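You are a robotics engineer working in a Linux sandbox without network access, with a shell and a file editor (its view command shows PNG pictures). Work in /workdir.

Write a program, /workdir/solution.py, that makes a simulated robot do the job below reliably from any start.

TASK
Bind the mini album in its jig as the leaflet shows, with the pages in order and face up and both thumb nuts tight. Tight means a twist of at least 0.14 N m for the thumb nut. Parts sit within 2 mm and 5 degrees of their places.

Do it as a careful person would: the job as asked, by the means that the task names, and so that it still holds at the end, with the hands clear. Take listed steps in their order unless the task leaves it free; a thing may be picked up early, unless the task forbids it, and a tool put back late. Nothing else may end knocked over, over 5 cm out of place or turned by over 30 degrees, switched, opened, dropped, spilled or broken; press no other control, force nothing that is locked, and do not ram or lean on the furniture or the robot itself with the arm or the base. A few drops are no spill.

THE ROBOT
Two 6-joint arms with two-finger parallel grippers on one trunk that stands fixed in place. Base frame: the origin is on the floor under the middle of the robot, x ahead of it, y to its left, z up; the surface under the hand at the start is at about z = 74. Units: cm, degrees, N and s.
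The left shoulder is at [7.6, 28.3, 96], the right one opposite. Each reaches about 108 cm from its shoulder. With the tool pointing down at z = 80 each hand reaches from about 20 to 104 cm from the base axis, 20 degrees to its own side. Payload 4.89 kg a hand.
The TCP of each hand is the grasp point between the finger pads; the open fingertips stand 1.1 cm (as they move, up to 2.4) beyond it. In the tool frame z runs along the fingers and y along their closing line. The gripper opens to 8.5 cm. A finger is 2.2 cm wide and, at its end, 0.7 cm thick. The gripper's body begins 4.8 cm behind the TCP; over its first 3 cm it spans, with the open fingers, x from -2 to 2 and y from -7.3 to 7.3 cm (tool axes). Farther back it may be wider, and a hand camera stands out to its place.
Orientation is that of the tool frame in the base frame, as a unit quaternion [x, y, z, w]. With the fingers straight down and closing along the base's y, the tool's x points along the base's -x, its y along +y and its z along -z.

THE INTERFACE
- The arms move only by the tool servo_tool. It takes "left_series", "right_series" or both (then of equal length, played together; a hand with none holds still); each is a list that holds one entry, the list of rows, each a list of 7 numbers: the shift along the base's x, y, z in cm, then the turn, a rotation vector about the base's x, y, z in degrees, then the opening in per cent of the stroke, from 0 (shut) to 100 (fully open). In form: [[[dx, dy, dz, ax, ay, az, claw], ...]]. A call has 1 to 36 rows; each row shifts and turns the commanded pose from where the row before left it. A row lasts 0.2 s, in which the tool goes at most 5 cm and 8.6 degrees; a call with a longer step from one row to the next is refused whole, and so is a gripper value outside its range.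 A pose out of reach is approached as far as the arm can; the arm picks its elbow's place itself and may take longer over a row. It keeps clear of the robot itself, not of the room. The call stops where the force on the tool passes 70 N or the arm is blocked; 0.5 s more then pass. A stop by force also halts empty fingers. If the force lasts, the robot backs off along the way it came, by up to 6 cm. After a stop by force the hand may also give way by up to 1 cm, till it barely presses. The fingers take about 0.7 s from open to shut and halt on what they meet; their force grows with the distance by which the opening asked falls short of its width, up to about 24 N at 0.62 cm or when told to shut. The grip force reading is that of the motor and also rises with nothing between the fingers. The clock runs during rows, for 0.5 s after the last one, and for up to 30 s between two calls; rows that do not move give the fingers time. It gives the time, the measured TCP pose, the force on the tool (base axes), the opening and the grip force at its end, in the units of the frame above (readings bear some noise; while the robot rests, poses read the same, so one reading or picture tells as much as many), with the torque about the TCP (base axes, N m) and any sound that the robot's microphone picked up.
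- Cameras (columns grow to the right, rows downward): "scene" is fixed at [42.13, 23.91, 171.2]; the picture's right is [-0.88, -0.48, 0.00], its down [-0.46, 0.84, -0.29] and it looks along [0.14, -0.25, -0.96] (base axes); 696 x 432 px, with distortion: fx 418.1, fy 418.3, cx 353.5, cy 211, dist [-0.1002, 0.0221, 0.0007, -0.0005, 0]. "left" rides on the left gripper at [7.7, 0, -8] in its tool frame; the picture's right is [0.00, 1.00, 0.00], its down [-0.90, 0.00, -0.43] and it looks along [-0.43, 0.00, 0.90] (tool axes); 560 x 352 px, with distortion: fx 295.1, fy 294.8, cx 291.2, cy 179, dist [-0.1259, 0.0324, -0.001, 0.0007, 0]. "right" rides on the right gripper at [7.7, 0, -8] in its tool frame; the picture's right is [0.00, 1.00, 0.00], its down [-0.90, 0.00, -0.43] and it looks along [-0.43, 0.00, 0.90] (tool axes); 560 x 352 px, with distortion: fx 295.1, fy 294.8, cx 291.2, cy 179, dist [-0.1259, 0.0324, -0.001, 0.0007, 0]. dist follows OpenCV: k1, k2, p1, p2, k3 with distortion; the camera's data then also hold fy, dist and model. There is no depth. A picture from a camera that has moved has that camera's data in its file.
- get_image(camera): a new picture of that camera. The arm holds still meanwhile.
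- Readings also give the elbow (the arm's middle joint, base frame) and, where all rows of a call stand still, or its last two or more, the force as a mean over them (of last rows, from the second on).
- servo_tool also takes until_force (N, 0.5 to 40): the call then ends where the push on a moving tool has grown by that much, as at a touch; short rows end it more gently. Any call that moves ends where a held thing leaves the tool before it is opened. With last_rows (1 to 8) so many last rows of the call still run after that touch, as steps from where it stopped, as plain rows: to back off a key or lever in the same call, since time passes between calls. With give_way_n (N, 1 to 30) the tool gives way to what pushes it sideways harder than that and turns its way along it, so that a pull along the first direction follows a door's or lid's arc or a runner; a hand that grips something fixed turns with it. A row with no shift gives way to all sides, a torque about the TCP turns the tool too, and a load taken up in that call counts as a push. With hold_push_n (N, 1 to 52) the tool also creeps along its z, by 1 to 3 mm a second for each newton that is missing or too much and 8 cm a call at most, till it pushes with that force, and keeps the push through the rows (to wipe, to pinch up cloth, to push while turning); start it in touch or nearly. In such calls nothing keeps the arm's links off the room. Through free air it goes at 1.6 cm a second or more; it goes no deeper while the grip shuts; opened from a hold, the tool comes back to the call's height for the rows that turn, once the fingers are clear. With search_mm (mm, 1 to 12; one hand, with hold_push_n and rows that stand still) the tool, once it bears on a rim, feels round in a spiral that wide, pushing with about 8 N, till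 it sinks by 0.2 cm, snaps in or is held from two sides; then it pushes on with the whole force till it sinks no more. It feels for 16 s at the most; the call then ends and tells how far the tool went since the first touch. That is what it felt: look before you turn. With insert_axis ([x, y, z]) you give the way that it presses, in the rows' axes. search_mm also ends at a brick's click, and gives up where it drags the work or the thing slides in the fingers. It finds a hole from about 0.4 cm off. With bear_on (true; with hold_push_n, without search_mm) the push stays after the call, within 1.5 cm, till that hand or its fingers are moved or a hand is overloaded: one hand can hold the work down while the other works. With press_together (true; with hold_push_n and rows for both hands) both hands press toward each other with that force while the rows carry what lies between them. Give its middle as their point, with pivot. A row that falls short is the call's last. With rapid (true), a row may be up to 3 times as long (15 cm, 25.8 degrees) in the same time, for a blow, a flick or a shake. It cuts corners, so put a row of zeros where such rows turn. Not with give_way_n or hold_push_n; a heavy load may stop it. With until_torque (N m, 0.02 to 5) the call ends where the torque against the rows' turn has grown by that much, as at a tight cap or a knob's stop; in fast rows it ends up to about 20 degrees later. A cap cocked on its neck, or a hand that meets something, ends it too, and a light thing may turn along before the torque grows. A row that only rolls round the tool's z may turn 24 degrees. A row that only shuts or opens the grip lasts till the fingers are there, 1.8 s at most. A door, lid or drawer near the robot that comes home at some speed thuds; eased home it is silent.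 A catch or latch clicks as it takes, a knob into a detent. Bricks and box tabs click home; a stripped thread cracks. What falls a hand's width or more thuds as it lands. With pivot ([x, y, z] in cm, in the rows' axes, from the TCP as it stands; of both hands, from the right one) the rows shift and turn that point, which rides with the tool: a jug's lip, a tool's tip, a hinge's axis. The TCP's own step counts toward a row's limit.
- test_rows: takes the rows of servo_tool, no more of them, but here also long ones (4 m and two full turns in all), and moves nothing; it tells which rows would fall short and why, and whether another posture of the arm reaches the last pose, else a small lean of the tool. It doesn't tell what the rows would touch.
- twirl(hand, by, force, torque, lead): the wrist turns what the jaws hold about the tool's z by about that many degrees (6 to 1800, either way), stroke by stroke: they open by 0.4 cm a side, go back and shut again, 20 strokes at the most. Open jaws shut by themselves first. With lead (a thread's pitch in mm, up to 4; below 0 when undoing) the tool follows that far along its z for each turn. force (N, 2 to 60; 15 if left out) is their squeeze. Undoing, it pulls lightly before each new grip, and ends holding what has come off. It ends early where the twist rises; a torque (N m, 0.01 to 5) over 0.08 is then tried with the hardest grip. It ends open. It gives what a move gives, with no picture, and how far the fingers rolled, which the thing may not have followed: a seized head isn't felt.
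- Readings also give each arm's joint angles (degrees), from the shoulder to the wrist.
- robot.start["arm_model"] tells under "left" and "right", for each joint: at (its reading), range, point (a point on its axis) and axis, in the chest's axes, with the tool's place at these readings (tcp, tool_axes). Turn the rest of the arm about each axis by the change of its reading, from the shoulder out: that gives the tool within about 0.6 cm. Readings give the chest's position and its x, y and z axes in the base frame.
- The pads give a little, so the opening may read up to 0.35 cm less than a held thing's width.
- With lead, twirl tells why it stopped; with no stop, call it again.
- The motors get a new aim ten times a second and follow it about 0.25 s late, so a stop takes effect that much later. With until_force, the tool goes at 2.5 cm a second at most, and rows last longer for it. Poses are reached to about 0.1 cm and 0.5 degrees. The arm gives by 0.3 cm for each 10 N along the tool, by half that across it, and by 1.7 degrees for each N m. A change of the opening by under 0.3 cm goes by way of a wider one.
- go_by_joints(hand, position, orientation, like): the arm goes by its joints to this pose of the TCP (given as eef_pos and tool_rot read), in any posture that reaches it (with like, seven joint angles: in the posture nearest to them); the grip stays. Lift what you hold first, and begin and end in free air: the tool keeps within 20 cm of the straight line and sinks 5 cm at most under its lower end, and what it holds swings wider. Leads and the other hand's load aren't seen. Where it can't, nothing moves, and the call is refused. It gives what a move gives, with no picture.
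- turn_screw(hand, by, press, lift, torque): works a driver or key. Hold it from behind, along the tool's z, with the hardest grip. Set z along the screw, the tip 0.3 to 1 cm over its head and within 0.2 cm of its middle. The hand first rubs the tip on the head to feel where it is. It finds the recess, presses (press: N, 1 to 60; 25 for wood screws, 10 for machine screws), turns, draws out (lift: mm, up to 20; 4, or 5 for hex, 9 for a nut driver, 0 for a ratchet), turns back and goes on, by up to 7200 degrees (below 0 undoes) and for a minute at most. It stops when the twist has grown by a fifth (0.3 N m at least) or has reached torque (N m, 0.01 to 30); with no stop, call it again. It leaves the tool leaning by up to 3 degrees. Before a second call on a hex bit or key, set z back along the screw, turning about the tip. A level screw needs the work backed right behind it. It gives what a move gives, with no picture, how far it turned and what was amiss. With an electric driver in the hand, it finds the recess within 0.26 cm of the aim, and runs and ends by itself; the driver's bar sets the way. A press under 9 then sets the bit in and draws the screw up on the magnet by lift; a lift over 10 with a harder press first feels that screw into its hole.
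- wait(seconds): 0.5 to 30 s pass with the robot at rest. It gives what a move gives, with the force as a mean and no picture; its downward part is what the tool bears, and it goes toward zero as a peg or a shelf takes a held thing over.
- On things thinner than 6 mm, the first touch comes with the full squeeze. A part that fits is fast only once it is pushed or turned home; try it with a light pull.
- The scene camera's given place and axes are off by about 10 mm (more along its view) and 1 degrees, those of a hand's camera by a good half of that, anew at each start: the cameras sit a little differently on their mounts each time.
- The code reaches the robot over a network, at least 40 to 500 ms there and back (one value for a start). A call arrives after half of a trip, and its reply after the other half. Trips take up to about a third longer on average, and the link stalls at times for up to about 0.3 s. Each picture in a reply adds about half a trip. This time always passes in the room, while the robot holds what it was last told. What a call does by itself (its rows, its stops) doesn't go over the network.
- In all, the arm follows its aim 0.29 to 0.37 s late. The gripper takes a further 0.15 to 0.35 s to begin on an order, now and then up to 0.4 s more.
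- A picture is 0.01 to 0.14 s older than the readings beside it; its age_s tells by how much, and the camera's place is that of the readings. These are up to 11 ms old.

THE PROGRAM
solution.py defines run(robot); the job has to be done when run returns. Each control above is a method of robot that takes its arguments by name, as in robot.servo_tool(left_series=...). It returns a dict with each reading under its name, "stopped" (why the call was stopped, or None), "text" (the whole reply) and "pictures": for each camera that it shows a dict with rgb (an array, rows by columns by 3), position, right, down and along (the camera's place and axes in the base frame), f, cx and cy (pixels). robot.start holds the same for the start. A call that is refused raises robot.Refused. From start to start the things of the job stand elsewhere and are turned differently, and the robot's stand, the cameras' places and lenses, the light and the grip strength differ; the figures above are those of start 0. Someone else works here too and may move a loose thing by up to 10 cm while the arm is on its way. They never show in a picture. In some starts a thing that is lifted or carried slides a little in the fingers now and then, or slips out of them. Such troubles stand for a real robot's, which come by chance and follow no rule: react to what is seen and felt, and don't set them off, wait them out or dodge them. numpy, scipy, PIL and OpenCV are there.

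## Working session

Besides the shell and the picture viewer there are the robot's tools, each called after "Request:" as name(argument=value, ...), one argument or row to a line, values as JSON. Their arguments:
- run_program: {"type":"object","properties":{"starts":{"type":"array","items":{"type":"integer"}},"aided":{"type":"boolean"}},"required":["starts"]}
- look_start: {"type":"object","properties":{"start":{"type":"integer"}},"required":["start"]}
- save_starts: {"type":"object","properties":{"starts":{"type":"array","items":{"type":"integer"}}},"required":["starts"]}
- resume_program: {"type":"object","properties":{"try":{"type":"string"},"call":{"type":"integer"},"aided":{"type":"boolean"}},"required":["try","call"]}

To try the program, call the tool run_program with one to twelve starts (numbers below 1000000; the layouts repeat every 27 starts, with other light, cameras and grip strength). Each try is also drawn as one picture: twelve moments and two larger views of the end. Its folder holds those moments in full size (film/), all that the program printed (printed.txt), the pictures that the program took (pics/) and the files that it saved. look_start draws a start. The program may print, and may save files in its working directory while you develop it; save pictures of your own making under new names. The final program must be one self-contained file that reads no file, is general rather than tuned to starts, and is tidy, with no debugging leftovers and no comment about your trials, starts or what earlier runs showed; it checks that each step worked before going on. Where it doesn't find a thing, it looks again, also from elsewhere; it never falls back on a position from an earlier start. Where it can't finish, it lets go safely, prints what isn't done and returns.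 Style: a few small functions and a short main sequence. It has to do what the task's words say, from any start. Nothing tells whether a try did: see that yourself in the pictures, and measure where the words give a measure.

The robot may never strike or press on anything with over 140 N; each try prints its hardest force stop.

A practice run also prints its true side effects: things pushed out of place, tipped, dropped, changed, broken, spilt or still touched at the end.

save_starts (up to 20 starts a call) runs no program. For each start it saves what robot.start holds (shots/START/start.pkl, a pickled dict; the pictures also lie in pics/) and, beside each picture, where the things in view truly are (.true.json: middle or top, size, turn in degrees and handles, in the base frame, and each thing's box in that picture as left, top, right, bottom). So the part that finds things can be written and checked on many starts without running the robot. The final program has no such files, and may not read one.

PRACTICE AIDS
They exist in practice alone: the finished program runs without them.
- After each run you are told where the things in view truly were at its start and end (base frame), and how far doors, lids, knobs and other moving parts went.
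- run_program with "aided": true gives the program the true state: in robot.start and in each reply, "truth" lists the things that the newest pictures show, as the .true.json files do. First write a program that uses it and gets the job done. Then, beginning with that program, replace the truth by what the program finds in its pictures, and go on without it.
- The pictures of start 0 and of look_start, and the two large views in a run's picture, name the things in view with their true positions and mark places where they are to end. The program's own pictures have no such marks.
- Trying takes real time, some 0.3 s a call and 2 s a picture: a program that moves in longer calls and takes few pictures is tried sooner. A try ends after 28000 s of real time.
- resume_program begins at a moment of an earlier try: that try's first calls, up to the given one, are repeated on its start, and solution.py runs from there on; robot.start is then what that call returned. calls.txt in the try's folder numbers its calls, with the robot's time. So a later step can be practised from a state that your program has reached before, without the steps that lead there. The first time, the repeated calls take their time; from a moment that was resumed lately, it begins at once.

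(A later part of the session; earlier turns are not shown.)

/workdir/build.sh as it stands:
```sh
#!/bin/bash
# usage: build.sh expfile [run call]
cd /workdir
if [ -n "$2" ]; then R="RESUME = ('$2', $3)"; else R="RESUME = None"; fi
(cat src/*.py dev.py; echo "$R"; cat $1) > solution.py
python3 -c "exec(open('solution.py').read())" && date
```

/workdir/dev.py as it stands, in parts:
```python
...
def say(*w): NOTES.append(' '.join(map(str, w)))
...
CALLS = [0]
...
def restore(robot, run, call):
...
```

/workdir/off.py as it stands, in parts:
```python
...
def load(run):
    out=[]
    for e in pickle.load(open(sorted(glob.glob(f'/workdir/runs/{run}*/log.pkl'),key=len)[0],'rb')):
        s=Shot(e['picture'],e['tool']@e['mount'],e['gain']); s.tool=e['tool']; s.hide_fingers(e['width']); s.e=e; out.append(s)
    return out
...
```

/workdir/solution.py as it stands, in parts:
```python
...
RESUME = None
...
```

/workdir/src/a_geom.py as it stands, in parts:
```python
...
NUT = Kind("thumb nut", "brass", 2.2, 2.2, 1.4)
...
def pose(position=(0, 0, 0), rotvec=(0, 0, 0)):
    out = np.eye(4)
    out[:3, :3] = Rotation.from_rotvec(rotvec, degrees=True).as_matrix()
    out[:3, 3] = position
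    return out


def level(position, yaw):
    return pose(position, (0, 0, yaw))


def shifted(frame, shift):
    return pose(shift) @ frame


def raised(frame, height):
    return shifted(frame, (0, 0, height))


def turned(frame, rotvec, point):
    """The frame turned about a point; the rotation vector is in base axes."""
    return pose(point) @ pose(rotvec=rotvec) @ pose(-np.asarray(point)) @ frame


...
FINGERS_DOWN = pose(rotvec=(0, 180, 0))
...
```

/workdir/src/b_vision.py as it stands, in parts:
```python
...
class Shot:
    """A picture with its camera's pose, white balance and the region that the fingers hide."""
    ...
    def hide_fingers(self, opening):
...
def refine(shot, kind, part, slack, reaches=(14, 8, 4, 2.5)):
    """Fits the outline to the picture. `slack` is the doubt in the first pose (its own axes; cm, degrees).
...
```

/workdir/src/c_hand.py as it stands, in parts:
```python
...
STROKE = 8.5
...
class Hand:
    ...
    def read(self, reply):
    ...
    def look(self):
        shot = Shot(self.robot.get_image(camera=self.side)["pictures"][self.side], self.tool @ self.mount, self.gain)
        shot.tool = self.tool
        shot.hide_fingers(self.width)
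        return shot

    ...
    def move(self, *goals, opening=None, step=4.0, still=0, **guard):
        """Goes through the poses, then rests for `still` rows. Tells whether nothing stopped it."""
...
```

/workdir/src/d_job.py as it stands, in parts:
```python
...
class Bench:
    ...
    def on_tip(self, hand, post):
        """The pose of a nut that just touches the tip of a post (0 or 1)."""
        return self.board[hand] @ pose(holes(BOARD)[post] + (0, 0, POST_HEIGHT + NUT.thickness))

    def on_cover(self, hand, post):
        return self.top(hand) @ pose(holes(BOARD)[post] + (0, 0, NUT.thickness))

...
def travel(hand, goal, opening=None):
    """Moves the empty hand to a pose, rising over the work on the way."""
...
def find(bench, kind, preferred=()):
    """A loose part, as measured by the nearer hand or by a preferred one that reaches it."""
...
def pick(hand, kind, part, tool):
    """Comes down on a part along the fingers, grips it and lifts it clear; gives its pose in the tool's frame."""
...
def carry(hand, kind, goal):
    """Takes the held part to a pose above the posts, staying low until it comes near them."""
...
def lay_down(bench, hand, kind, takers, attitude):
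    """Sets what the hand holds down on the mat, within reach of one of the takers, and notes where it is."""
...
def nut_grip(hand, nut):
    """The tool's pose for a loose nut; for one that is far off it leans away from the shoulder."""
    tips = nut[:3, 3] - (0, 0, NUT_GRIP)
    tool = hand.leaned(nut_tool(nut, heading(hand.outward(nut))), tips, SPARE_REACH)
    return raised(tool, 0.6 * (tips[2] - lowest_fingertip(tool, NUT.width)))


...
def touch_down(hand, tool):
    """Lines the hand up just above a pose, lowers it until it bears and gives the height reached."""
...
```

```bash
cd /workdir && cat src/b_vision.py | sed -n 1,290p
```

```text
# ---------------------------------------------------------------- pictures

COLOURS = {  # hue from, hue to, least and most saturation
    "red": (350, 374, 0.45, 1.0), "pink": (320, 362, 0.13, 0.43), "yellow": (41, 62, 0.52, 1.0),
    "blue": (210, 240, 0.42, 1.0), "teal": (155, 198, 0.33, 1.0), "wood": (10, 44, 0.17, 0.7),
    "brass": (37, 64, 0.47, 1.0), "warm": (15, 110, 0.05, 1.0)}
MAT_COLOUR = np.array([0.9, 1.0, 1.1])


class Shot:
    """A picture with its camera's pose, white balance and the region that the fingers hide."""

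    def __init__(self, picture, camera=None, gain=1.0):
        self.picture = picture
        self.camera = self.given_pose(picture) if camera is None else camera
        self.size = np.array(picture["rgb"].shape[1::-1])
        self.hidden = np.zeros(picture["rgb"].shape[:2], np.uint8)
        self.tool = None
        self.balance(gain)

    @staticmethod
    def given_pose(picture):
        axes = np.array([picture["right"], picture["down"], picture["along"]], float).T
        return pose(picture["position"], Rotation.from_matrix(axes).as_rotvec(degrees=True))

    def balance(self, gain):
        self.gain = gain
        self.rgb = (self.picture["rgb"] * gain).astype(np.float32)
        self.hsv = cv2.cvtColor(cv2.GaussianBlur(self.rgb, (0, 0), 0.7), cv2.COLOR_RGB2HSV)
        self.masks = {}

    def balance_on_mat(self, centre, reach):
        """Takes the bluer half of the greyish pixels round a place on the table to be the mat."""
        pixels, seen = self.plan(level((*centre[:2], TABLE_Z), 0), reach, 0.5, self.picture["rgb"])
        pixels = pixels[seen].astype(float)
        pixels = pixels[(pixels.min(1) > 0.55 * pixels.max(1)) & (pixels.min(1) > 45) & (pixels.max(1) < 235)]
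        if len(pixels) > 200:
            ratios = pixels / pixels[:, 1:2]
            blueness = ratios[:, 2] / ratios[:, 0]
            self.balance(MAT_COLOUR / np.median(ratios[blueness >= np.median(blueness)], 0))

    def hide_fingers(self, opening):
        tip, inner = fingertip(opening), opening / 2
        for side in (-1, 1):
            for half, near, far, top, bottom in ((1.2, inner - 0.03, inner + 0.9, tip - 4.2, tip + 0.05),
                                                 (1.4, inner + 0.4, inner + 2.0, tip - 5.0, tip - 2.5),
                                                 (1.9, inner + 0.7, inner + 3.0, tip - 6.0, tip - 4.6)):
                box = [(x, side * y, z) for x in (-half, half) for y in (near, far) for z in (top, bottom)]
                corners = np.clip(self.project(apply(self.tool, box)), -2000, 2000).astype(np.int32)
                cv2.fillConvexPoly(self.hidden, cv2.convexHull(corners), 1)

    def project(self, points, camera=None):
        local = apply(inverse(self.camera if camera is None else camera), points)
        x, y = np.moveaxis(local[..., :2] / np.maximum(local[..., 2:], 1e-3), -1, 0)
        k1, k2, p1, p2, k3 = self.picture["dist"]
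        r2 = np.minimum(x * x + y * y, 4.0)
        radial = 1 + r2 * (k1 + r2 * (k2 + r2 * k3))
        u = x * radial + 2 * p1 * x * y + p2 * (r2 + 2 * x * x)
        v = y * radial + p1 * (r2 + 2 * y * y) + 2 * p2 * x * y
        return np.stack([self.picture["f"] * u + self.picture["cx"], self.picture["fy"] * v + self.picture["cy"]], -1)

    def sample(self, image, pixels):
        return map_coordinates(image, [pixels[..., 1], pixels[..., 0]], order=1, mode="nearest")

    def colours(self, pixels):
        return np.stack([self.sample(self.rgb[..., channel], pixels) for channel in range(3)], -1)

    def sees(self, pixels):
        return np.all((pixels > 1) & (pixels < self.size - 2), -1) & (self.sample(self.hidden, pixels) == 0)

    def plan(self, frame, reach, cell, image):
        """The image laid on the xy plane of a frame (rows along y), and where the picture shows that plane."""
        steps = np.arange(-round(reach / cell), round(reach / cell) + 1) * cell
        x, y = np.meshgrid(steps, steps)
        pixels = self.project(apply(frame, np.stack([x, y, 0 * x], -1))).astype(np.float32)
        return cv2.remap(image, pixels[..., 0], pixels[..., 1], cv2.INTER_LINEAR), self.sees(pixels)

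    def mask(self, colour):
        if colour not in self.masks:
            hue, saturation, value = np.moveaxis(self.hsv, -1, 0)
            if colour == "dark":
                mat = (abs(hue - 210) < 40) & (abs(saturation - 0.2) < 0.12) & (value > 50) & (self.hidden == 0)
                usual = np.median(value[mat]) if mat.sum() > 500 else 0.8 * np.median(value)
                shaded_mat = (abs(hue - 220) < 50) & (saturation > 0.11) & (value > 0.36 * usual)
                found = (value < 0.72 * usual) & (saturation < 0.33) & ~shaded_mat
            else:
                first, last, least, most = COLOURS[colour]
                found = ((hue - first) % 360 < last - first) & (saturation > least) & (saturation <= most)
                found &= value > 25
            self.masks[colour] = found.astype(np.float32)
            if colour in ("brass", "warm"):  # bridges the highlights
                self.masks[colour] = cv2.morphologyEx(self.masks[colour], cv2.MORPH_CLOSE, np.ones((7, 7)))
        return self.masks[colour]


def pattern(kind, x, y):
    """The regions that make up a part's look, as (colour, +1 if it is there or -1 if not, region)."""
    if kind is NUT:
        radius = np.hypot(x, y)
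        ring = (radius > 1.4) & (radius < 2.3)
        sectors = [("brass", -1, ring & (along > radius / 2)) for along in (x, -x, y, -y)]
        return [("brass", 1, radius < 0.95)] + sectors
    outside = np.maximum(abs(x) - kind.length / 2, abs(y) - kind.width / 2)
    body, ring = outside < -0.1, (outside > 0.1) & (outside < 0.9)
    regions = [(kind.colour, -1, ring & side) for side in
               (abs(x) > kind.length / 2, y > kind.width / 2, y < -kind.width / 2)]
    if kind.picture:
        half, low, high = kind.picture
        patch = np.maximum(abs(x) - half, abs(y - (low + high) / 2) - (high - low) / 2)
        regions.append((kind.colour, -1, patch < -0.2))
        body &= patch > 0.15
    else:
        regions.append((kind.colour, 1, body & (abs(x) < 2.2) & (abs(y) < 1.8)))
    if kind.ground:
        regions.append((kind.ground, 1, (outside > 0.4) & (outside < 1.4)))
    return regions + [(kind.colour, 1, body & (x < 0)), (kind.colour, 1, body & (x >= 0))]


def match(shot, kind, frame, reach, turns=None, least=0.25):
    """Where the part's look fits on the xy plane of a frame, as (score, pose), the best first."""
    cell = 0.25 if reach > 15 else 0.15
    half = int((kind.length / 2 + 2.2) / cell)
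    if turns is None:
        turns = [0] if kind is NUT else np.arange(0, 360 if kind.picture else 180, 5)
    x, y = np.meshgrid(*[np.arange(-half, half + 1) * cell] * 2)
    plans, best, best_turn = {}, -1.0, 0.0
    for turn in turns:
        cos, sin = np.cos(np.radians(turn)), np.sin(np.radians(turn))
        scores = []
        for colour, sign, region in pattern(kind, cos * x + sin * y, cos * y - sin * x):
            if colour not in plans:
                mask, seen = shot.plan(frame, reach + half * cell, cell, shot.mask(colour))
                plans[colour] = (2 * mask - 1) * seen
            kernel = (sign * region / region.sum()).astype(np.float32)
            scores.append(cv2.matchTemplate(plans[colour], kernel, cv2.TM_CCORR))
        score = 0.6 * np.min(scores, 0) + 0.4 * np.mean(scores, 0)
        best_turn = np.where(score > best, turn, best_turn)
        best = np.maximum(best, score)
    found = []
    while best.max() > least and len(found) < 8:
        row, column = np.unravel_index(best.argmax(), best.shape)
        place = (np.array([column, row]) - len(best) // 2) * cell
        found.append((best[row, column], frame @ level((*place, 0), best_turn[row, column])))
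        rows, columns = np.ogrid[:len(best), :len(best)]
        local = apply(level((0, 0, 0), -best_turn[row, column]),
                      np.stack(np.broadcast_arrays(columns - column, rows - row, 0), -1) * cell)
        best[(abs(local[..., 0]) < 0.9 * kind.length) & (abs(local[..., 1]) < 0.9 * kind.width)] = -1
    return found


def fitness(shot, kind, parts):
    """How well the picture's colours fit the part at each of these poses, from -1 to 1."""
    x, y = np.meshgrid(np.arange(-7, 7, 0.11), np.arange(-4, 4, 0.11))
    parts, scores = np.array(parts), []
    for colour, sign, region in pattern(kind, x, y):
        points = np.random.default_rng(0).choice(np.stack([x, y, 0 * x], -1)[region], 60)
        pixels = shot.project(points @ parts[:, :3, :3].transpose(0, 2, 1) + parts[:, None, :3, 3])
        scores.append(np.mean(sign * (2 * shot.sample(shot.mask(colour), pixels) - 1) * shot.sees(pixels), 1))
    return 0.3 * np.min(scores, 0) + 0.7 * np.mean(scores, 0)


def search(score, part, slack, seed=0):
    """Finds a pose that may be far from the first one, by drawing poses ever closer round those that score best."""
    random = np.random.default_rng(seed)
    mean, spread = np.zeros(6), np.diag(np.square(slack))
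    for _ in range(16):
        trials = random.multivariate_normal(mean, spread, 250)
        changes = np.tile(np.eye(4), (len(trials), 1, 1))
        changes[:, :3, :3], changes[:, :3, 3] = Rotation.from_rotvec(trials[:, 3:], True).as_matrix(), trials[:, :3]
        best = trials[np.argsort(score(part @ changes))[-25:]]
        mean, spread = best.mean(0), 0.4 * spread + 0.6 * np.cov(best.T)
    return part @ pose(mean[:3], mean[3:])


def holes_first(shot, kind, part):
    """Of the two ways round that a plain rectangle can lie, the one with dark spots where the holes are."""
    def brightness(frame):
        spots = holes(kind)[:, None] + [(x, y, 0) for x, y in product(np.linspace(-0.4, 0.4, 7), repeat=2)]
        values = shot.sample(shot.hsv[..., 2], shot.project(apply(frame, spots)))
        return np.mean(np.percentile(values, 8, axis=1) / np.percentile(values, 75, axis=1))
    return min((part, part @ level((0, 0, 0), 180)), key=brightness)


def outline(kind):
    """Points on the edges of a part's top face, with their normals that point out of the material."""
    angles = np.arange(24) * np.pi / 12
    circle = np.stack([np.cos(angles), np.sin(angles), 0 * angles], 1)
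    if kind is NUT:
        return circle * kind.width / 2, circle
    a, b = kind.length / 2, kind.width / 2
    points, normals = [], []
    for side in (-1, 1):
        points += [(u, side * b, 0) for u in np.linspace(0.5 - a, a - 0.5, 20)]
        points += [(side * a, u, 0) for u in np.linspace(0.35 - b, b - 0.35, 10)]
        normals += [(0, side, 0)] * 20 + [(side, 0, 0)] * 10
    points, normals = np.array(points, float), np.array(normals, float)
    if kind is BOARD:
        free = np.where(normals[:, 0] == 0, abs(points[:, 0]) < 4.1, abs(points[:, 1]) < 1.5)
        return points[free], normals[free]
    rims = [centre + HOLE_RADIUS * circle[::2] for centre in holes(kind)]
    return np.vstack([points, *rims]), np.vstack([normals, -circle[::2], -circle[::2]])


def likeness(shot, kind, part, colours):
    """How much colours resemble the part as this picture shows it, from 0 to 1."""
    points, normals = outline(kind)
    pixels = shot.project(apply(part, points - 0.3 * normals))
    pixels = pixels[shot.sees(pixels) & (shot.sample(shot.mask(kind.colour), pixels) > 0.9)]
    if len(pixels) < 5:
        return np.zeros(colours.shape[:-1])
    own = np.median(shot.colours(pixels), 0)
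    scale = np.maximum(colours @ own / (own @ own), 1e-3)
    tint = np.linalg.norm(colours - scale[..., None] * own, axis=-1) / (0.1 * scale * np.linalg.norm(own) + 6)
    return np.exp(-tint ** 2 - (np.log(scale) / 0.55) ** 2)


def visible_outline(shot, kind, part, widest_wall):
    """The outline's points that show as a clean edge, with their pixels and their normals in the picture."""
    points, normals = outline(kind)
    pixels = shot.project(apply(part, points))
    tangent = shot.project(apply(part, points + 0.01 * np.cross((0, 0, 1), normals))) - pixels
    outward = tangent[:, ::-1] * (1, -1) / np.linalg.norm(tangent, axis=1, keepdims=True)
    outward *= np.sign(np.sum(outward * (shot.project(apply(part, points + 0.01 * normals)) - pixels), 1))[:, None]
    lower = points - (0, 0, kind.thickness)
    lower_pixels = shot.project(apply(part, lower))
    wall = np.sum(outward * (lower_pixels - pixels), 1)
    usable = (wall < widest_wall) | (kind is NUT)
    if kind is SPACER:  # its walls are as dark as its top, so their lower edge is what shows
        on_rim = (abs(points[:, 0]) < kind.length / 2) & (abs(points[:, 1]) < kind.width / 2)
        usable |= ~on_rim | (wall > 0.8 * wall[on_rim].max())
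        points, pixels = np.where(wall[:, None] > 0, lower, points), np.where(wall[:, None] > 0, lower_pixels, pixels)
    usable &= shot.sees(pixels)
    return points[usable], pixels[usable], outward[usable]


def find_edges(shot, kind, part, reach):
    """Looks `reach` pixels to both sides of the outline.

    Gives the model's points, the pixels found for them, their normals and how many were looked for."""
    points, pixels, outward = visible_outline(shot, kind, part, 0.35 if reach < 6 else 5.0)
    steps = np.arange(-reach - 3, reach + 3.01, 0.25)
    lines = pixels[:, None] + steps[None, :, None] * outward[:, None]
    colours = shot.colours(lines)
    slope = 4 * np.linalg.norm(gaussian_filter1d(colours, 3, axis=1, order=1), axis=2)
    own, seen = likeness(shot, kind, part, colours), shot.sees(lines)
    middle, before, after = slope[:, 12:-12], slope[:, 11:-13], slope[:, 13:-11]
    merit = np.sqrt(middle) * own[:, :-24] * (1 - 0.9 * own[:, 24:])
    merit *= (middle >= before) & (middle > after) & (middle > 2.5) & seen[:, :-24] & seen[:, 24:]
    at = np.arange(len(points)), merit.argmax(1)
    bend = np.minimum(before[at] - 2 * middle[at] + after[at], -1e-6)
    offset = steps[12:-12][at[1]] + 0.125 * (before[at] - after[at]) / bend
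    good = merit[at] > 0.35
    return points[good], (pixels + offset[:, None] * outward)[good], outward[good], len(points)


def edge_errors(shot, part, edges, camera=None):
    points, pixels, outward, _ = edges
    return np.sum((shot.project(apply(part, points), camera) - pixels) * outward, 1)


def refine(shot, kind, part, slack, reaches=(14, 8, 4, 2.5)):
    """Fits the outline to the picture. `slack` is the doubt in the first pose (its own axes; cm, degrees).

    Gives the pose and the share of the outline that agrees with it."""
    change = np.zeros(6)
    for reach in reaches:
        edges = find_edges(shot, kind, part @ pose(change[:3], change[3:]), reach)

        def errors(trial):
            return edge_errors(shot, part @ pose(trial[:3], trial[3:]), edges)

        for _ in range(3):
            weight = 1 / np.sqrt(1 + (errors(change) / (reach / 5)) ** 2) / (reach / 3)
            change = least_squares(lambda trial: np.r_[errors(trial) * weight, trial / slack], change, max_nfev=4).x
    agree = np.sum(abs(errors(change)) < 1.0) / max(edges[3], 12 if kind is NUT else 25)
    return part @ pose(change[:3], change[3:]), agree


def measure(shot, kind, part, slack):
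    """Like refine, but searches more widely where the outline does not fit at once."""
    near = np.minimum(slack, (1, 1, 1, 6, 6, 6))
    fits = [refine(shot, kind, part, near)]
    while max(agree for _, agree in fits) < 0.7 and len(fits) < 7:
        rough = search(lambda parts: fitness(shot, kind, parts), part, slack, len(fits))
        fits.append(refine(shot, kind, rough, near, (8, 4, 2.5)))
    return max(fits, key=lambda fit: fit[1] + fitness(shot, kind, fit[:1])[0])
```

```bash
cd /workdir && cat t14.py | head -30; sed -n 326,400p src/b_vision.py; cat > t19.py <<'E'
import pickle,glob,json,re,sys
src=''.join(open(f).read() for f in sorted(glob.glob('/workdir/src/*.py')))
exec(src)
np.set_printoptions(precision=2,suppress=True,linewidth=200)
def mk(e):
    s=Shot(e['picture'],e['tool']@e['mount'],e['gain']); s.tool=e['tool']; s.hide_fingers(e['width']); return s
for d in sorted(glob.glob('/workdir/runs/056_*')):
    st=int(d.split('start')[1]); L=pickle.load(open(d+'/log.pkl','rb'))
    T=json.load(open(f'/workdir/shots/{st%27}/pics/000_scene.true.json'))['things']
    nuts=[np.array(t['centre'][:2]) for t in T if t['name']=='thumb nut']
    bt=[np.array(t['centre'][:2]) for t in T if t['name']=='album back board']
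    S=pickle.loads(list(pickle.load(open(d+'/snaps.pkl','rb')).values())[0])
    idx=[i for i,e in enumerate(L) if e['who']=='locate_nut']
    for i in idx:
        n=[x for x in L[i].get('notes',[]) if x.startswith('look thumb')]
        if not n: continue
        p=np.array([float(v) for v in re.findall(r'-?\d+\.\d+',n[0])[:3]])
        b=S['board'][0 if L[i]['side']=='right' else 1]
        top=b[2,3]-0.1
        fx=[refine(mk(L[j]),NUT,pose((p[0],p[1],top)),(1,1,0.001,0.01,0.01,0.01),(8,4,2.5))[0][:2,3] for j in (i-1,i)]
        t=min(nuts,key=lambda q:np.linalg.norm(q-p[:2])) if nuts else p[:2]
        if np.linalg.norm(t-p[:2])>0.6: t=fx[1]; tag='(rel)'
        else: tag=''
        print(st,L[i]['side'][0],'board',b[:2,3]-bt[0] if bt else '','%.2f'%(b[2,3]-75.5),'tri',p[:2]-t,'%.2f'%(p[2]-top),'fix',fx[0]-t,fx[1]-t,tag)
E
python3 t19.py
```

```text
import pickle,sys,glob
exec(''.join(open(f).read() for f in sorted(glob.glob('/workdir/src/*.py'))))
np.set_printoptions(precision=2,suppress=True,linewidth=200)
def mk(e):
    s=Shot(e['picture'], e['tool']@e['mount'], e['gain']); s.tool=e['tool']; s.hide_fingers(e['width']); return s
def draw(s,kind,part,k=2):
    im=cv2.resize(s.picture['rgb'][...,::-1].copy(),None,fx=k,fy=k,interpolation=cv2.INTER_CUBIC)
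    pts,pix,out,n=find_edges(s,kind,part,2.5)
    for p in s.project(apply(part,outline(kind)[0])): cv2.circle(im,tuple(((p+.5)*k).astype(int)),1,(255,0,255),-1)
    for p in pix: cv2.circle(im,tuple(((p+.5)*k).astype(int)),2,(0,255,0),1)
    return im
if __name__=='__main__':
  ims=[]
  for r in sorted(glob.glob('runs/051*')):
    L=pickle.load(open(r+'/log.pkl','rb')); hs=[i for i,e in enumerate(L) if e['who']=='in_hand']
    for i,kind in zip(hs,(RED,SPACER,YELLOW)):
        e=L[i]; s=mk(e)
        t=min((t for t in e['truth'] if t['name'] in('album page','spacer strip')),key=lambda t:np.linalg.norm(np.array(t['centre'])-s.tool[:3,3]))
        g=level((*t['centre'][:2],t['foot_top_z'][0]+kind.thickness),t['yaw'])
        part,a=refine(s,kind,g,(0.7,0.2,0.5,5,10,1.5))
        loc=[x for x in L[i-1].get('notes',[]) if x.startswith('look')]
        print(r[-7:],e['side'][0],kind.name[:6],'true',g[:3,3],'meas-true',part[:3,3]-g[:3,3],'tool',s.tool[:3,3]-g[:3,3],[x for x in e['notes'] if x.startswith('held')][0][:24])
        if r[-2:] in('57','59') and e['side']=='left': ims.append(draw(s,kind,part)[:,260:900])
  cv2.imwrite('my/a.png',np.hstack(ims))
def triangulate(shots, points):
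    """Where the lines of sight meet that run from each shot's camera through its point."""
    eyes = [shot.camera[:3, 3] for shot in shots]
    across = [np.eye(3) - np.outer(ray, ray) / (ray @ ray) for ray in np.subtract(points, eyes)]
    return np.linalg.solve(sum(across), sum(matrix @ eye for matrix, eye in zip(across, eyes)))


def other_end(face):
    return face @ pose((0, 0, -NUT.thickness), (180, 0, 0))


def silhouette_fit(shots, nut):
    """How well a nut at this pose fills its silhouettes, up to 1."""
    rims = apply(nut, np.vstack([outline(NUT)[0], outline(NUT)[0] - (0, 0, NUT.thickness)]))
    scores = []
    for shot in shots:
        hull = cv2.convexHull(shot.project(rims).astype(np.float32))[:, 0]
        rays = np.linspace(hull, np.roll(hull, 1, 0), 4) - hull.mean(0)
        inner, outer = (shot.sample(shot.mask("warm"), hull.mean(0) + scale * rays).mean() for scale in (0.9, 1.15))
        scores.append(inner - outer)
    return np.mean(scores)


def lying_nut(shots, middle):
    """Fits a nut that lies on its side near a point. Gives the pose of the end that faces the last camera."""
    def end(x):
        return level(x[:3], x[3]) @ pose((NUT.thickness / 2, 0, 0), (0, 90, 0))

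    fits = [minimize(lambda x: -silhouette_fit(shots, end(x)), (*middle, yaw), method="Nelder-Mead",
                     options={"initial_simplex": (*middle, yaw) + np.eye(5, 4) * (0.5, 0.5, 0.3, 25), "maxfev": 150})
            for yaw in (0, 45, 90, 135)]
    best = end(min(fits, key=lambda fit: fit.fun).x)
    return max((best, other_end(best)), key=lambda face: (shots[-1].camera - face)[:3, 3] @ face[:3, 2])


def closed_end(shot, face):
    """The pose of a nut's closed end: that of the face in view if its middle is evenly shaded, else that of the other."""
    x, y = np.mgrid[-1:1:19j, -1:1:19j]
    inside = np.hypot(x, y) <= 1
    values = shot.plan(face, 0.45, 0.05, shot.hsv[..., 2])[0][inside]
    slopes = np.stack([x[inside], y[inside], np.ones(len(values))], 1)
    contrast = np.std(values - slopes @ np.linalg.lstsq(slopes, values, rcond=None)[0]) / values.mean()
    note("hole", round(contrast, 3))
    return face if contrast < 0.05 else other_end(face)


def steadied_tools(shots):
    """The tool's poses at the shots, less the noise: the camera's given poses are steadier, but need to be offset."""
    given = [Shot.given_pose(shot.picture) @ inverse(CAMERA_MOUNT) for shot in shots]
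    turn = np.mean([rotvec_of(shot.tool @ inverse(tool)) for shot, tool in zip(shots, given)], 0)
    terms = np.vstack([np.c_[np.eye(3), tool[:3, :3]] for tool in given])
    gaps = np.concatenate([(shot.tool - tool)[:3, 3] for shot, tool in zip(shots, given)])
    offsets = (terms @ np.linalg.lstsq(terms, gaps, rcond=None)[0]).reshape(-1, 3)
    return [shifted(turned(tool, turn, tool[:3, 3]), offset) for tool, offset in zip(given, offsets)]


def calibrate(shots, board):
    """Finds the camera's true place on its hand together with the board's pose, from several views of the board."""
    views = [refine(shot, BOARD, guess, (2, 2, 1, 2, 2, 5))[0] for shot, guess in zip(shots, board)]
    edges = [find_edges(shot, BOARD, view, 2.5) for shot, view in zip(shots, views)]
    start = level((*views[0][:2, 3], TABLE_Z + REST_HEIGHT + BOARD.thickness), yaw_of(views[0]))
    tools, slack = steadied_tools(shots), np.array([1, 1, 1, 2, 2, 2, 5, 5, 0.1, 10])

    def unpack(x):
        return CAMERA_MOUNT @ pose(x[:3], x[3:6]), start @ level(x[6:9], x[9])

    def errors(x):
        mount, frame = unpack(x)
        return np.concatenate([edge_errors(shot, frame, found, tool @ mount) for shot, found, tool in zip(shots, edges, tools)])

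    x = np.zeros(10)
    for scale in (100, 2, 0.7, 0.4, 0.4):
        weight = 1 / np.sqrt(1 + (errors(x) / scale) ** 2)
        x = least_squares(lambda trial: np.r_[errors(trial) * weight, trial / slack], x).x
    return *unpack(x), np.median(abs(errors(x)))
63 l board [ 0.   -0.01] -0.01 tri [-0.04  0.  ] -0.09 fix [-0.07  0.05] [-0.09  0.01] 
63 r board [-0.01 -0.  ] -0.03 tri [-0.04 -0.06] 0.08 fix [-0.02 -0.03] [-0.01 -0.06] 
64 l board [ 0.01 -0.02] -0.01 tri [ 0.04 -0.04] -0.16 fix [-0.05  0.03] [-0.06 -0.03] 
64 l board [ 0.01 -0.02] -0.01 tri [ 0.13 -0.  ] -0.26 fix [-0.03  0.11] [0. 0.] (rel)
64 r board [ 0.   -0.01] -0.05 tri [ 0.07 -0.01] -0.22 fix [-0.07 -0.12] [-0.04 -0.02] 
65 l board [-0.01 -0.02] -0.02 tri [ 0.03 -0.04] -0.16 fix [-0.12  0.07] [-0.09 -0.02] 
65 r board [-0.01  0.  ] 0.00 tri [0.13 0.02] -0.25 fix [-0.02 -0.1 ] [0. 0.] (rel)
65 r board [-0.01  0.  ] 0.00 tri [0.05 0.05] -0.10 fix [0.02 0.  ] [0.   0.04] 
66 l board [-0.   -0.01] -0.05 tri [0.05 0.04] -0.06 fix [-0.03  0.08] [0.02 0.04] 
66 l board [-0.   -0.01] -0.05 tri [ 0.   -0.04] -0.11 fix [-0.05  0.02] [-0.06 -0.03] 
67 l board [-0.   -0.02] -0.01 tri [-0.03 -0.09] -0.15 fix [-0.07 -0.02] [-0.11 -0.08] 
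67 l board [-0.   -0.02] -0.01 tri [ 0.14 -0.01] -0.30 fix [0.06 0.11] [0. 0.] (rel)
68 l board [ 0.02 -0.02] 0.03 tri [-0.16  0.  ] 0.05 fix [-0.1  -0.04] [-0.12 -0.01] 
68 l board [ 0.02 -0.02] 0.03 tri [ 0.04 -0.  ] -0.08 fix [0.03 0.03] [0. 0.] (rel)
68 r board [-0.01 -0.01] 0.01 tri [-0.04  0.  ] -0.02 fix [-0.1  -0.01] [-0.05  0.  ] 
69 l board  0.01 tri [-0.04 -0.04] -0.06 fix [-0.08 -0.01] [-0.07 -0.04] 
69 r board  -0.05 tri [-0.01  0.04] -0.10 fix [-0.09 -0.  ] [-0.06  0.04] 
70 l board  -0.03 tri [0.03 0.  ] -0.12 fix [-0.07  0.05] [-0.06  0.  ] 
70 l board  -0.03 tri [ 0.03 -0.  ] -0.07 fix [0.01 0.03] [0. 0.] (rel)
70 r board  -0.05 tri [-0.03  0.01] -0.09 fix [-0.05 -0.03] [-0.08  0.01] 
71 l board [-0.   -0.01] -0.01 tri [ 0.   -0.02] -0.05 fix [-0.12  0.04] [-0.04 -0.01] 
71 l board [-0.   -0.01] -0.01 tri [ 0.1  -0.01] -0.18 fix [-0.02  0.09] [0. 0.] (rel)
71 r board [ 0.01 -0.01] -0.08 tri [ 0.02 -0.06] -0.05 fix [-0.   -0.08] [-0.01 -0.06] 
73 r board [ 0.01 -0.02] 0.01 tri [-0.03 -0.05] -0.06 fix [-0.05 -0.07] [-0.06 -0.05] 
73 r board [ 0.01 -0.02] 0.01 tri [ 0.04 -0.06] -0.11 fix [ 0.01 -0.1 ] [-0.01 -0.06] 
74 l board [-0.01 -0.01] 0.01 tri [-0.03  0.03] -0.01 fix [-0.02  0.03] [-0.04  0.03] 
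74 l board [-0.01 -0.01] 0.01 tri [-0.05 -0.02] -0.06 fix [-0.01  0.  ] [-0.08 -0.03] 
75 l board [-0. -0.] -0.03 tri [0.03 0.  ] -0.14 fix [0.02 0.05] [-0.03 -0.  ] 
75 r board [ 0.01 -0.01] 0.01 tri [ 0.   -0.03] -0.06 fix [ 0.01 -0.05] [-0.04 -0.04] 
75 r board [ 0.01 -0.01] 0.01 tri [0.04 0.  ] -0.09 fix [ 0.01 -0.04] [0. 0.] (rel)
```

```bash
cd /workdir && grep -l search_mm *.py src_old*/* | head; grep -n "search" runs/0*/printed.txt 2>/dev/null | head -5; sed -n '270,300p' runs/056_start71/calls.txt | cut -c1-230
```

```text
src_old1/c_hand.py
src_old2/c_hand.py
src_old3/c_hand.py
runs/016_start26/printed.txt:3:search [-0.04  0.03 -0.49] [87.97 -0.76 80.63] F [-0.21 -0.66  5.2 ] w 2.18 stopped in row 3 (right hand): it sank and bears again, or is held from two sides; the com
runs/017_start26/printed.txt:2:search [-0.14 -0.1  -0.4 ] [87.87 -0.92 80.72] F [ 0.3  -0.5   5.14] w 2.15 stopped in row 3 (right hand): it sank and bears again, or is held from two sides; the com
runs/018_start26/printed.txt:2:search [-0.14 -0.11 -0.39] [87.87 -0.93 80.73] F [ 0.53 -0.22  5.13] w 2.15 stopped in row 3 (right hand): it sank and bears again, or is held from two sides; the com
270 500.4 s servo_tool
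271 501.6 s servo_tool
272 502.9 s servo_tool
273 504.2 s servo_tool
274 505.9 s servo_tool
275 507.2 s servo_tool
276 508.4 s servo_tool
277 509.7 s servo_tool
278 511.0 s servo_tool
279 512.3 s servo_tool
280 513.6 s servo_tool
281 515.4 s servo_tool
282 516.9 s servo_tool
283 518.0 s servo_tool
284 519.3 s servo_tool
285 520.6 s servo_tool
286 521.9 s servo_tool
287 523.3 s servo_tool
288 524.6 s servo_tool
289 526.3 s servo_tool
290 527.7 s servo_tool
291 528.8 s servo_tool
292 530.1 s servo_tool
293 531.4 s servo_tool
294 533.1 s servo_tool
295 534.4 s servo_tool
296 535.5 s servo_tool
297 536.9 s servo_tool
298 538.2 s servo_tool
299 539.8 s servo_tool
300 541.1 s servo_tool
```

```bash
cd /workdir && grep -n -B8 -A6 search_mm src_old3/c_hand.py | head -40; cat > exp16.py <<'E'

def side_view(bench, hand, post):
    target = bench.on_cover(hand, post)[:3, 3] + (-1.5, 0, -1.5)
    tool = level(target + (0, 15 * hand.sign, 3.5), 90 * hand.sign * -1) @ FINGERS_DOWN
    tool = turned(tool, (-50 * hand.sign, 0, 0), tool[:3, 3])
    travel(hand, raised(tool, 6), STROKE); hand.move(tool)

def tr(robot, side, tag):
    r = robot.get_image(camera=side)
    out = []
    for t in r.get('truth', []):
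        if t['name'] in ('album back board', 'album cover') or t['name'] == 'thumb nut' and t['centre'][2] > 77:
            out.append('%s %s y%s t%s' % (t['name'][-5:], t['centre'], t['yaw'], t['tilt']))
    say(tag, CALLS[0], *out)

def main(robot):
    bench = restore(robot, *RESUME)
    right, left = bench.hands
    hand, nut = find(bench, NUT, [left])
    held = pick(hand, NUT, nut, nut_grip(hand, nut))
    lay_down(bench, hand, NUT, [left], hand.aim)
    hand, nut = find(bench, NUT, [left])
    held = pick(hand, NUT, nut, nut_grip(hand, nut))
    say('held', held[:3, 3])
    tool = level(bench.on_tip(hand, 0)[:3, 3], 0) @ FINGERS_DOWN @ pose((-held[0, 3], 0, -held[2, 3]))
    carry(hand, NUT, raised(tool, 1.1))
    hand.look()
    side_view(bench, right, 0)
    tr(robot, 'right', 'start')
    for x, y in ((0, 0), (0.15, 0), (-0.15, 0), (0, 0.15), (0, -0.15), (0.25, 0), (-0.25, 0), (0, 0.25), (0, -0.25), (0, 0)):
        place = shifted(tool, (x, y, 0))
        touch_down(hand, place)
        tr(robot, 'right', 'down %s %s' % (x, y))
        hand.move(raised(hand.aim, place[2, 3] + 0.4 - hand.aim[2, 3]), step=0.25)
        tr(robot, 'right', 'up')
        hand.move(raised(hand.aim, 1.5), step=0.5)
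        tr(robot, 'right', 'high')
E
./build.sh exp16.py 056_start71 240
```

```text
109-            if not self.stopped or left < 0.2 or self.is_empty():
110-                return True
111-            pushing = raised(goal, left - 0.2)
112-            self.move(*(shifted(pushing, radius * np.array(way)) for way in circle), pushing)
113-        return False
114-
115-    def feel_for_post(self):
116-        """Feels round in a small spiral under a light push until what the hand holds sinks."""
117:        self.send(self.rows(self.aim, self.aim, 1.0) * 3, hold_push_n=6, search_mm=3)
118-        self.aim = self.tool
119-
120-    def roll(self, yaw, opening, **guard):
121-        """Sets the grip, then turns the tool about its own axis to a yaw. Tells whether nothing stopped it."""
122-        self.opening = opening
123-        angle = self.lean_and_yaw(self.aim)[3] - yaw
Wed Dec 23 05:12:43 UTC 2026
```

Request:
resume_program(
  try="056_start71",
  call=240,
  aided=true,
)

```text
start 71: the program ran to its end; ended at 626 s after 135 calls; force stops 0; side effects: al back was pushed out of place; al nut0 is still touched; picture: runs/057_start71/film.png
truly, at the start (base frame, cm): album page middle [70.3, -21.6, 75.4], turned -114.0 degrees; spacer strip middle [87.3, 29.2, 75.3], turned -76.0 degrees; album page middle [80.3, 27.4, 75.4], turned -76.0 degrees; spacer strip middle [86.3, -28.7, 75.3], turned -114.0 degrees; album page middle [64.0, 23.2, 75.4], turned -76.0 degrees; spacer strip middle [91.1, -30.9, 75.3], turned -114.0 degrees; album page middle [72.1, 25.3, 75.3], turned -76.0 degrees; album cover middle [78.5, -25.3, 75.3], turned -114.0 degrees; thumb nut middle [90.1, 1.0, 74.7], turned 47.0 degrees; thumb nut middle [58.0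, -20.0, 74.7], turned -45.0 degrees; ribbed rest middle [80.3, -26.1, 74.6], turned -114.0 degrees; ribbed rest middle [74.9, 26.0, 74.6], turned -76.0 degrees; album back board middle [76.1, -2.0, 76.8], turned -90.0 degrees
truly, at the end (base frame, cm): album page middle [75.9, -2.2, 78.3], turned -89.0 degrees; spacer strip middle [77.8, -2.1, 78.8], turned -89.0 degrees; album page middle [76.0, -2.2, 78.8], turned -89.0 degrees; spacer strip middle [77.8, -2.1, 79.3], turned -89.0 degrees; album page middle [76.0, -2.2, 79.3], turned -89.0 degrees; spacer strip middle [77.7, -2.2, 78.3], turned -90.0 degrees; album page middle [76.0, -2.1, 79.7], turned -89.0 degrees; album cover middle [75.9, -2.1, 80.0], turned -89.0 degrees; thumb nut middle [77.8, 1.7, 81.1], turned 73.0 degrees; thumb nut middle [58.0, -20.0, 74.7], turned -45.0 degrees; album back board middle [75.9, -2.2, 79.4], turned -89.0 degrees; ribbed rest middle [80.3, -26.1, 74.6], turned -114.0 degrees; ribbed rest middle [74.9, 26.0, 74.6], turned -76.0 degrees; leaflet middle [109.0, -4.0, 87.1], turned -90.0 degrees
```

```bash
cd /workdir && cut -c1-190 runs/057_start71/notes.txt | sed 's/stopped in row/st/; s/(left hand).*//'; ls runs/057_start71/pics | grep png | tail -34 | tr '\n' ' '
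```

```text
look thumb nut [90.06 0.98 75.37 | -0.0 t0.0] 0.92 0.95
hole 0.006
above [-0.09 -0.11  0.05] [89.57  1.07 79.65] F [-0.4 -1.2 -0.3] w 3.54 
grip [89.76  1.06 76.89] F [ 0.13  0.11 -0.07] w 2.2 
laid [86.03  4.14 76.87] F [-0.2 -0.1  0. ] w 2.2 st 6 
look thumb nut [86.47 3.94 75.09 | 0.0 t0.0] 0.88 0.99
hole 0.006
above [ 0.    0.01 -0.02] [86.47  3.95 79.54] F [-0.5  0.   0.1] w 3.53 
grip [86.45  3.86 76.71] F [-0.07  0.07  1.08] w 2.19 
held [0.03 0.07 1.32]
carried [78.19  1.9  82.1 ] F [-0.6 -0.4 -0.5] w 2.19 
start 269 cover [76.1, -2.0, 77.4] y-90.0 t0 b nut [78.0, 1.9, 80.1] y73.0 t0 board [76.1, -2.0, 76.8] y-90.0 t0
touch 0.03 [78.02  1.7  81.14] F [ 0.2 -0.4  0.2] w 2.19 st 4 
down 0 0 274 cover [76.1, -2.0, 77.4] y-90.0 t0 b nut [77.9, 1.7, 79.1] y73.0 t1 board [76.1, -2.0, 76.8] y-90.0 t0
up 276 cover [76.1, -2.0, 77.4] y-90.0 t0 b nut [77.9, 1.7, 79.5] y73.0 t1 board [76.1, -2.0, 76.8] y-90.0 t0
high 278 cover [76.1, -2.0, 77.4] y-90.0 t0 b nut [77.9, 1.7, 81.1] y73.0 t1 board [76.1, -2.0, 76.8] y-90.0 t0
touch -0.37 [78.19  1.82 80.74] F [ 0.  -0.5  1.2] w 2.19 st 6 
down 0.15 0 287 cover [76.1, -1.9, 77.4] y-91.0 t0 b nut [78.0, 1.8, 78.7] y73.0 t1 board [76.1, -2.0, 76.8] y-90.0 t0
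up 289 cover [76.1, -2.0, 78.1] y-90.0 t0 b nut [78.0, 1.8, 79.4] y73.0 t0 board [76.1, -2.0, 77.5] y-90.0 t0
high 291 cover [76.0, -2.0, 79.7] y-90.0 t0 b nut [77.9, 1.8, 80.9] y73.0 t0 board [76.0, -2.0, 79.1] y-90.0 t0
touch -0.22 [77.85  1.82 80.89] F [-0.6 -0.1 -1.6] w 2.19 st 5 
down -0.15 0 300 cover [75.7, -1.9, 77.8] y-90.0 t5 b nut [77.7, 1.8, 78.9] y73.0 t6 board [75.6, -2.0, 77.2] y-90.0 t5
up 302 cover [75.6, -1.9, 78.4] y-90.0 t5 b nut [77.6, 1.8, 79.6] y73.0 t5 board [75.5, -2.0, 77.9] y-90.0 t5
high 304 cover [75.7, -1.9, 79.8] y-90.0 t5 b nut [77.7, 1.8, 81.0] y73.0 t5 board [75.7, -2.0, 79.3] y-90.0 t5
touch 0.17 [78.1   1.85 81.28] F [-0.3  0.   0.1] w 2.19 st 4 
down 0 0.15 313 cover [76.1, -1.9, 78.1] y-89.0 t5 b nut [77.9, 1.9, 79.3] y73.0 t5 board [76.0, -2.0, 77.5] y-88.0 t5
up 315 cover [76.1, -1.8, 78.3] y-88.0 t5 b nut [78.0, 2.0, 79.4] y73.0 t5 board [76.1, -1.9, 77.7] y-88.0 t5
high 317 cover [76.2, -1.9, 79.8] y-88.0 t5 b nut [78.0, 1.9, 80.9] y73.0 t5 board [76.1, -2.0, 79.2] y-88.0 t5
touch 0.22 [78.07  1.65 81.33] F [-0.2 -0.2 -0.7] w 2.19 st 3 
down 0 -0.15 323 cover [76.0, -2.2, 78.1] y-88.0 t5 b nut [77.9, 1.6, 79.3] y73.0 t5 board [76.0, -2.2, 77.6] y-88.0 t5
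up 325 cover [76.1, -2.2, 78.2] y-88.0 t5 b nut [77.9, 1.6, 79.4] y73.0 t5 board [76.0, -2.2, 77.6] y-88.0 t5
high 327 cover [76.0, -2.1, 79.7] y-88.0 t5 b nut [77.8, 1.7, 80.9] y73.0 t5 board [75.9, -2.1, 79.1] y-88.0 t5
touch 0.17 [78.31  1.83 81.28] F [-0.4 -1.3  0.6] w 2.19 st 4 
down 0.25 0 332 cover [76.3, -2.0, 78.1] y-89.0 t4 b nut [78.1, 1.8, 79.3] y73.0 t4 board [76.2, -2.0, 77.5] y-88.0 t4
up 334 cover [76.3, -2.0, 78.3] y-89.0 t4 b nut [78.1, 1.8, 79.5] y73.0 t4 board [76.2, -2.0, 77.8] y-88.0 t4
high 336 cover [76.4, -1.9, 79.9] y-89.0 t4 b nut [78.2, 1.9, 81.0] y73.0 t4 board [76.3, -2.0, 79.3] y-88.0 t4
touch -0.23 [77.77  1.83 80.88] F [ 0.6 -0.3 -1.7] w 2.19 st 5 
down -0.25 0 341 cover [75.7, -2.0, 77.8] y-88.0 t6 b nut [77.6, 1.8, 78.9] y73.0 t6 board [75.7, -2.1, 77.2] y-88.0 t6
up 343 cover [75.7, -1.9, 78.5] y-88.0 t6 b nut [77.6, 1.9, 79.6] y73.0 t6 board [75.6, -2.0, 77.9] y-88.0 t6
high 345 cover [75.9, -2.0, 80.0] y-88.0 t6 b nut [77.7, 1.9, 81.1] y73.0 t6 board [75.8, -2.0, 79.4] y-88.0 t6
touch 0.19 [77.99  2.01 81.3 ] F [-0.7  0.   0.1] w 2.19 st 3 
down 0 0.25 352 cover [76.0, -1.8, 78.1] y-88.0 t6 b nut [77.8, 2.0, 79.3] y73.0 t6 board [75.9, -1.9, 77.6] y-88.0 t6
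up 354 cover [76.0, -1.7, 78.4] y-88.0 t6 b nut [77.9, 2.1, 79.5] y73.0 t6 board [75.9, -1.7, 77.8] y-88.0 t6
high 356 cover [75.9, -1.9, 79.8] y-88.0 t6 b nut [77.8, 1.9, 80.9] y73.0 t6 board [75.9, -2.0, 79.2] y-88.0 t6
touch 0.13 [78.1   1.58 81.24] F [-0.2  0.6 -2.2] w 2.21 st 4 
down 0 -0.25 362 cover [76.1, -2.3, 78.1] y-89.0 t4 b nut [77.9, 1.5, 79.2] y73.0 t4 board [76.0, -2.3, 77.5] y-89.0 t4
up 364 cover [76.1, -2.3, 78.3] y-89.0 t4 b nut [77.9, 1.6, 79.4] y73.0 t4 board [76.0, -2.3, 77.7] y-89.0 t4
high 366 cover [76.0, -2.3, 79.9] y-89.0 t3 b nut [77.8, 1.5, 81.0] y73.0 t4 board [75.9, -2.3, 79.3] y-89.0 t3
touch -0.04 [77.96  1.63 81.07] F [-1.2 -0.2 -1.2] w 2.21 st 5 
down 0 0 371 cover [75.9, -2.2, 77.9] y-89.0 t4 b nut [77.8, 1.6, 79.0] y73.0 t4 board [75.8, -2.3, 77.3] y-89.0 t4
up 373 cover [75.8, -2.1, 78.4] y-89.0 t4 b nut [77.7, 1.7, 79.5] y73.0 t4 board [75.7, -2.2, 77.8] y-89.0 t4
high 375 cover [75.9, -2.1, 80.0] y-89.0 t4 b nut [77.8, 1.7, 81.1] y73.0 t4 board [75.9, -2.2, 79.4] y-89.0 t4
299_left.png 301_left.png 310_left.png 313_right.png 318_right.png 320_right.png 322_right.png 332_right.png 334_right.png 336_right.png 345_right.png 347_right.png 350_right.png 359_right.png 361_right.png 363_right.png 369_right.png 371_right.png 373_right.png 379_right.png 381_right.png 383_right.png 388_right.png 390_right.png 392_right.png 399_right.png 401_right.png 404_right.png 410_right.png 412_right.png 414_right.png 419_right.png 421_right.png 423_right.png 
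```

```bash
cd /workdir; cp -r src src_old8; cat > t20.py <<'E'
import glob,re,numpy as np
v=[]
for d in sorted(glob.glob('/workdir/runs/05[06]_*')):
    for l in open(d+'/notes.txt'):
        if l.startswith('album'):
            a=[float(x) for x in re.findall(r'-?\d+\.\d*',l)]
            v.append((round(a[2]+np.radians(5.9*abs(a[4])+2.9*abs(a[3])),2),d[-2:],a))
v.sort()
print(len(v),np.percentile([x[0] for x in v],[10,50,75,85]))
for x in v[-24:]: print(x)
ok=np.array([x[2] for x in v if x[0]<0.3]); print(ok.mean(0).round(2),ok.std(0).round(2))
E
python3 t20.py
```

```text
104 [0.03   0.05   0.0725 0.0955]
(np.float64(0.08), '58', [0.04, -0.05, 0.05, -0.14, 0.23, 0.73])
(np.float64(0.08), '58', [0.07, -0.05, 0.05, -0.21, 0.17, 0.45])
(np.float64(0.08), '59', [-0.05, 0.01, 0.06, -0.09, 0.13, 0.02])
(np.float64(0.08), '68', [-0.04, -0.07, 0.07, 0.0, 0.14, 0.04])
(np.float64(0.08), '68', [-0.0, 0.03, 0.02, -0.31, -0.46, 0.37])
(np.float64(0.09), '52', [-0.05, -0.01, 0.05, -0.08, -0.39, 0.31])
(np.float64(0.09), '66', [-0.0, -0.0, 0.07, -0.15, 0.14, 0.63])
(np.float64(0.09), '74', [0.01, -0.06, 0.05, -0.24, 0.3, 0.11])
(np.float64(0.1), '57', [-0.08, 0.04, 0.07, -0.47, 0.02, -0.24])
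(np.float64(0.1), '66', [-0.02, -0.02, 0.08, -0.25, -0.04, 0.45])
(np.float64(0.12), '66', [-0.04, -0.05, 0.09, -0.26, -0.16, 0.25])
(np.float64(0.14), '66', [-0.07, -0.02, 0.1, 0.15, 0.3, 0.49])
(np.float64(0.49), '71', [-0.08, 0.2, 0.13, -1.17, 2.9, 0.97])
(np.float64(0.55), '62', [-0.0, 0.03, 0.29, 4.97, -0.07, 0.49])
(np.float64(0.56), '71', [-0.12, 0.25, 0.23, 5.3, 0.56, -3.5])
(np.float64(0.62), '67', [-0.12, 0.19, 0.35, -0.0, -2.63, 1.42])
(np.float64(0.63), '67', [-0.14, 0.17, 0.36, -0.17, -2.57, 1.05])
(np.float64(0.63), '67', [-0.12, 0.17, 0.37, -0.14, -2.47, 1.28])
(np.float64(0.63), '71', [-0.11, 0.14, 0.2, 6.25, -1.14, -3.13])
(np.float64(0.64), '71', [-0.03, 0.06, 0.31, -5.89, 0.34, -2.39])
(np.float64(0.68), '67', [0.24, 0.15, 0.4, -0.68, -2.34, 2.24])
(np.float64(0.69), '71', [-0.08, -0.06, 0.32, -5.98, 0.7, -3.86])
(np.float64(0.73), '71', [0.07, -0.48, 0.33, -6.21, -0.79, 2.68])
(np.float64(0.75), '71', [-0.09, -0.52, 0.27, -7.1, 1.2, -4.78])
[-0.01  0.    0.03 -0.11  0.02  0.14] [0.04 0.05 0.02 0.19 0.16 0.32]
```

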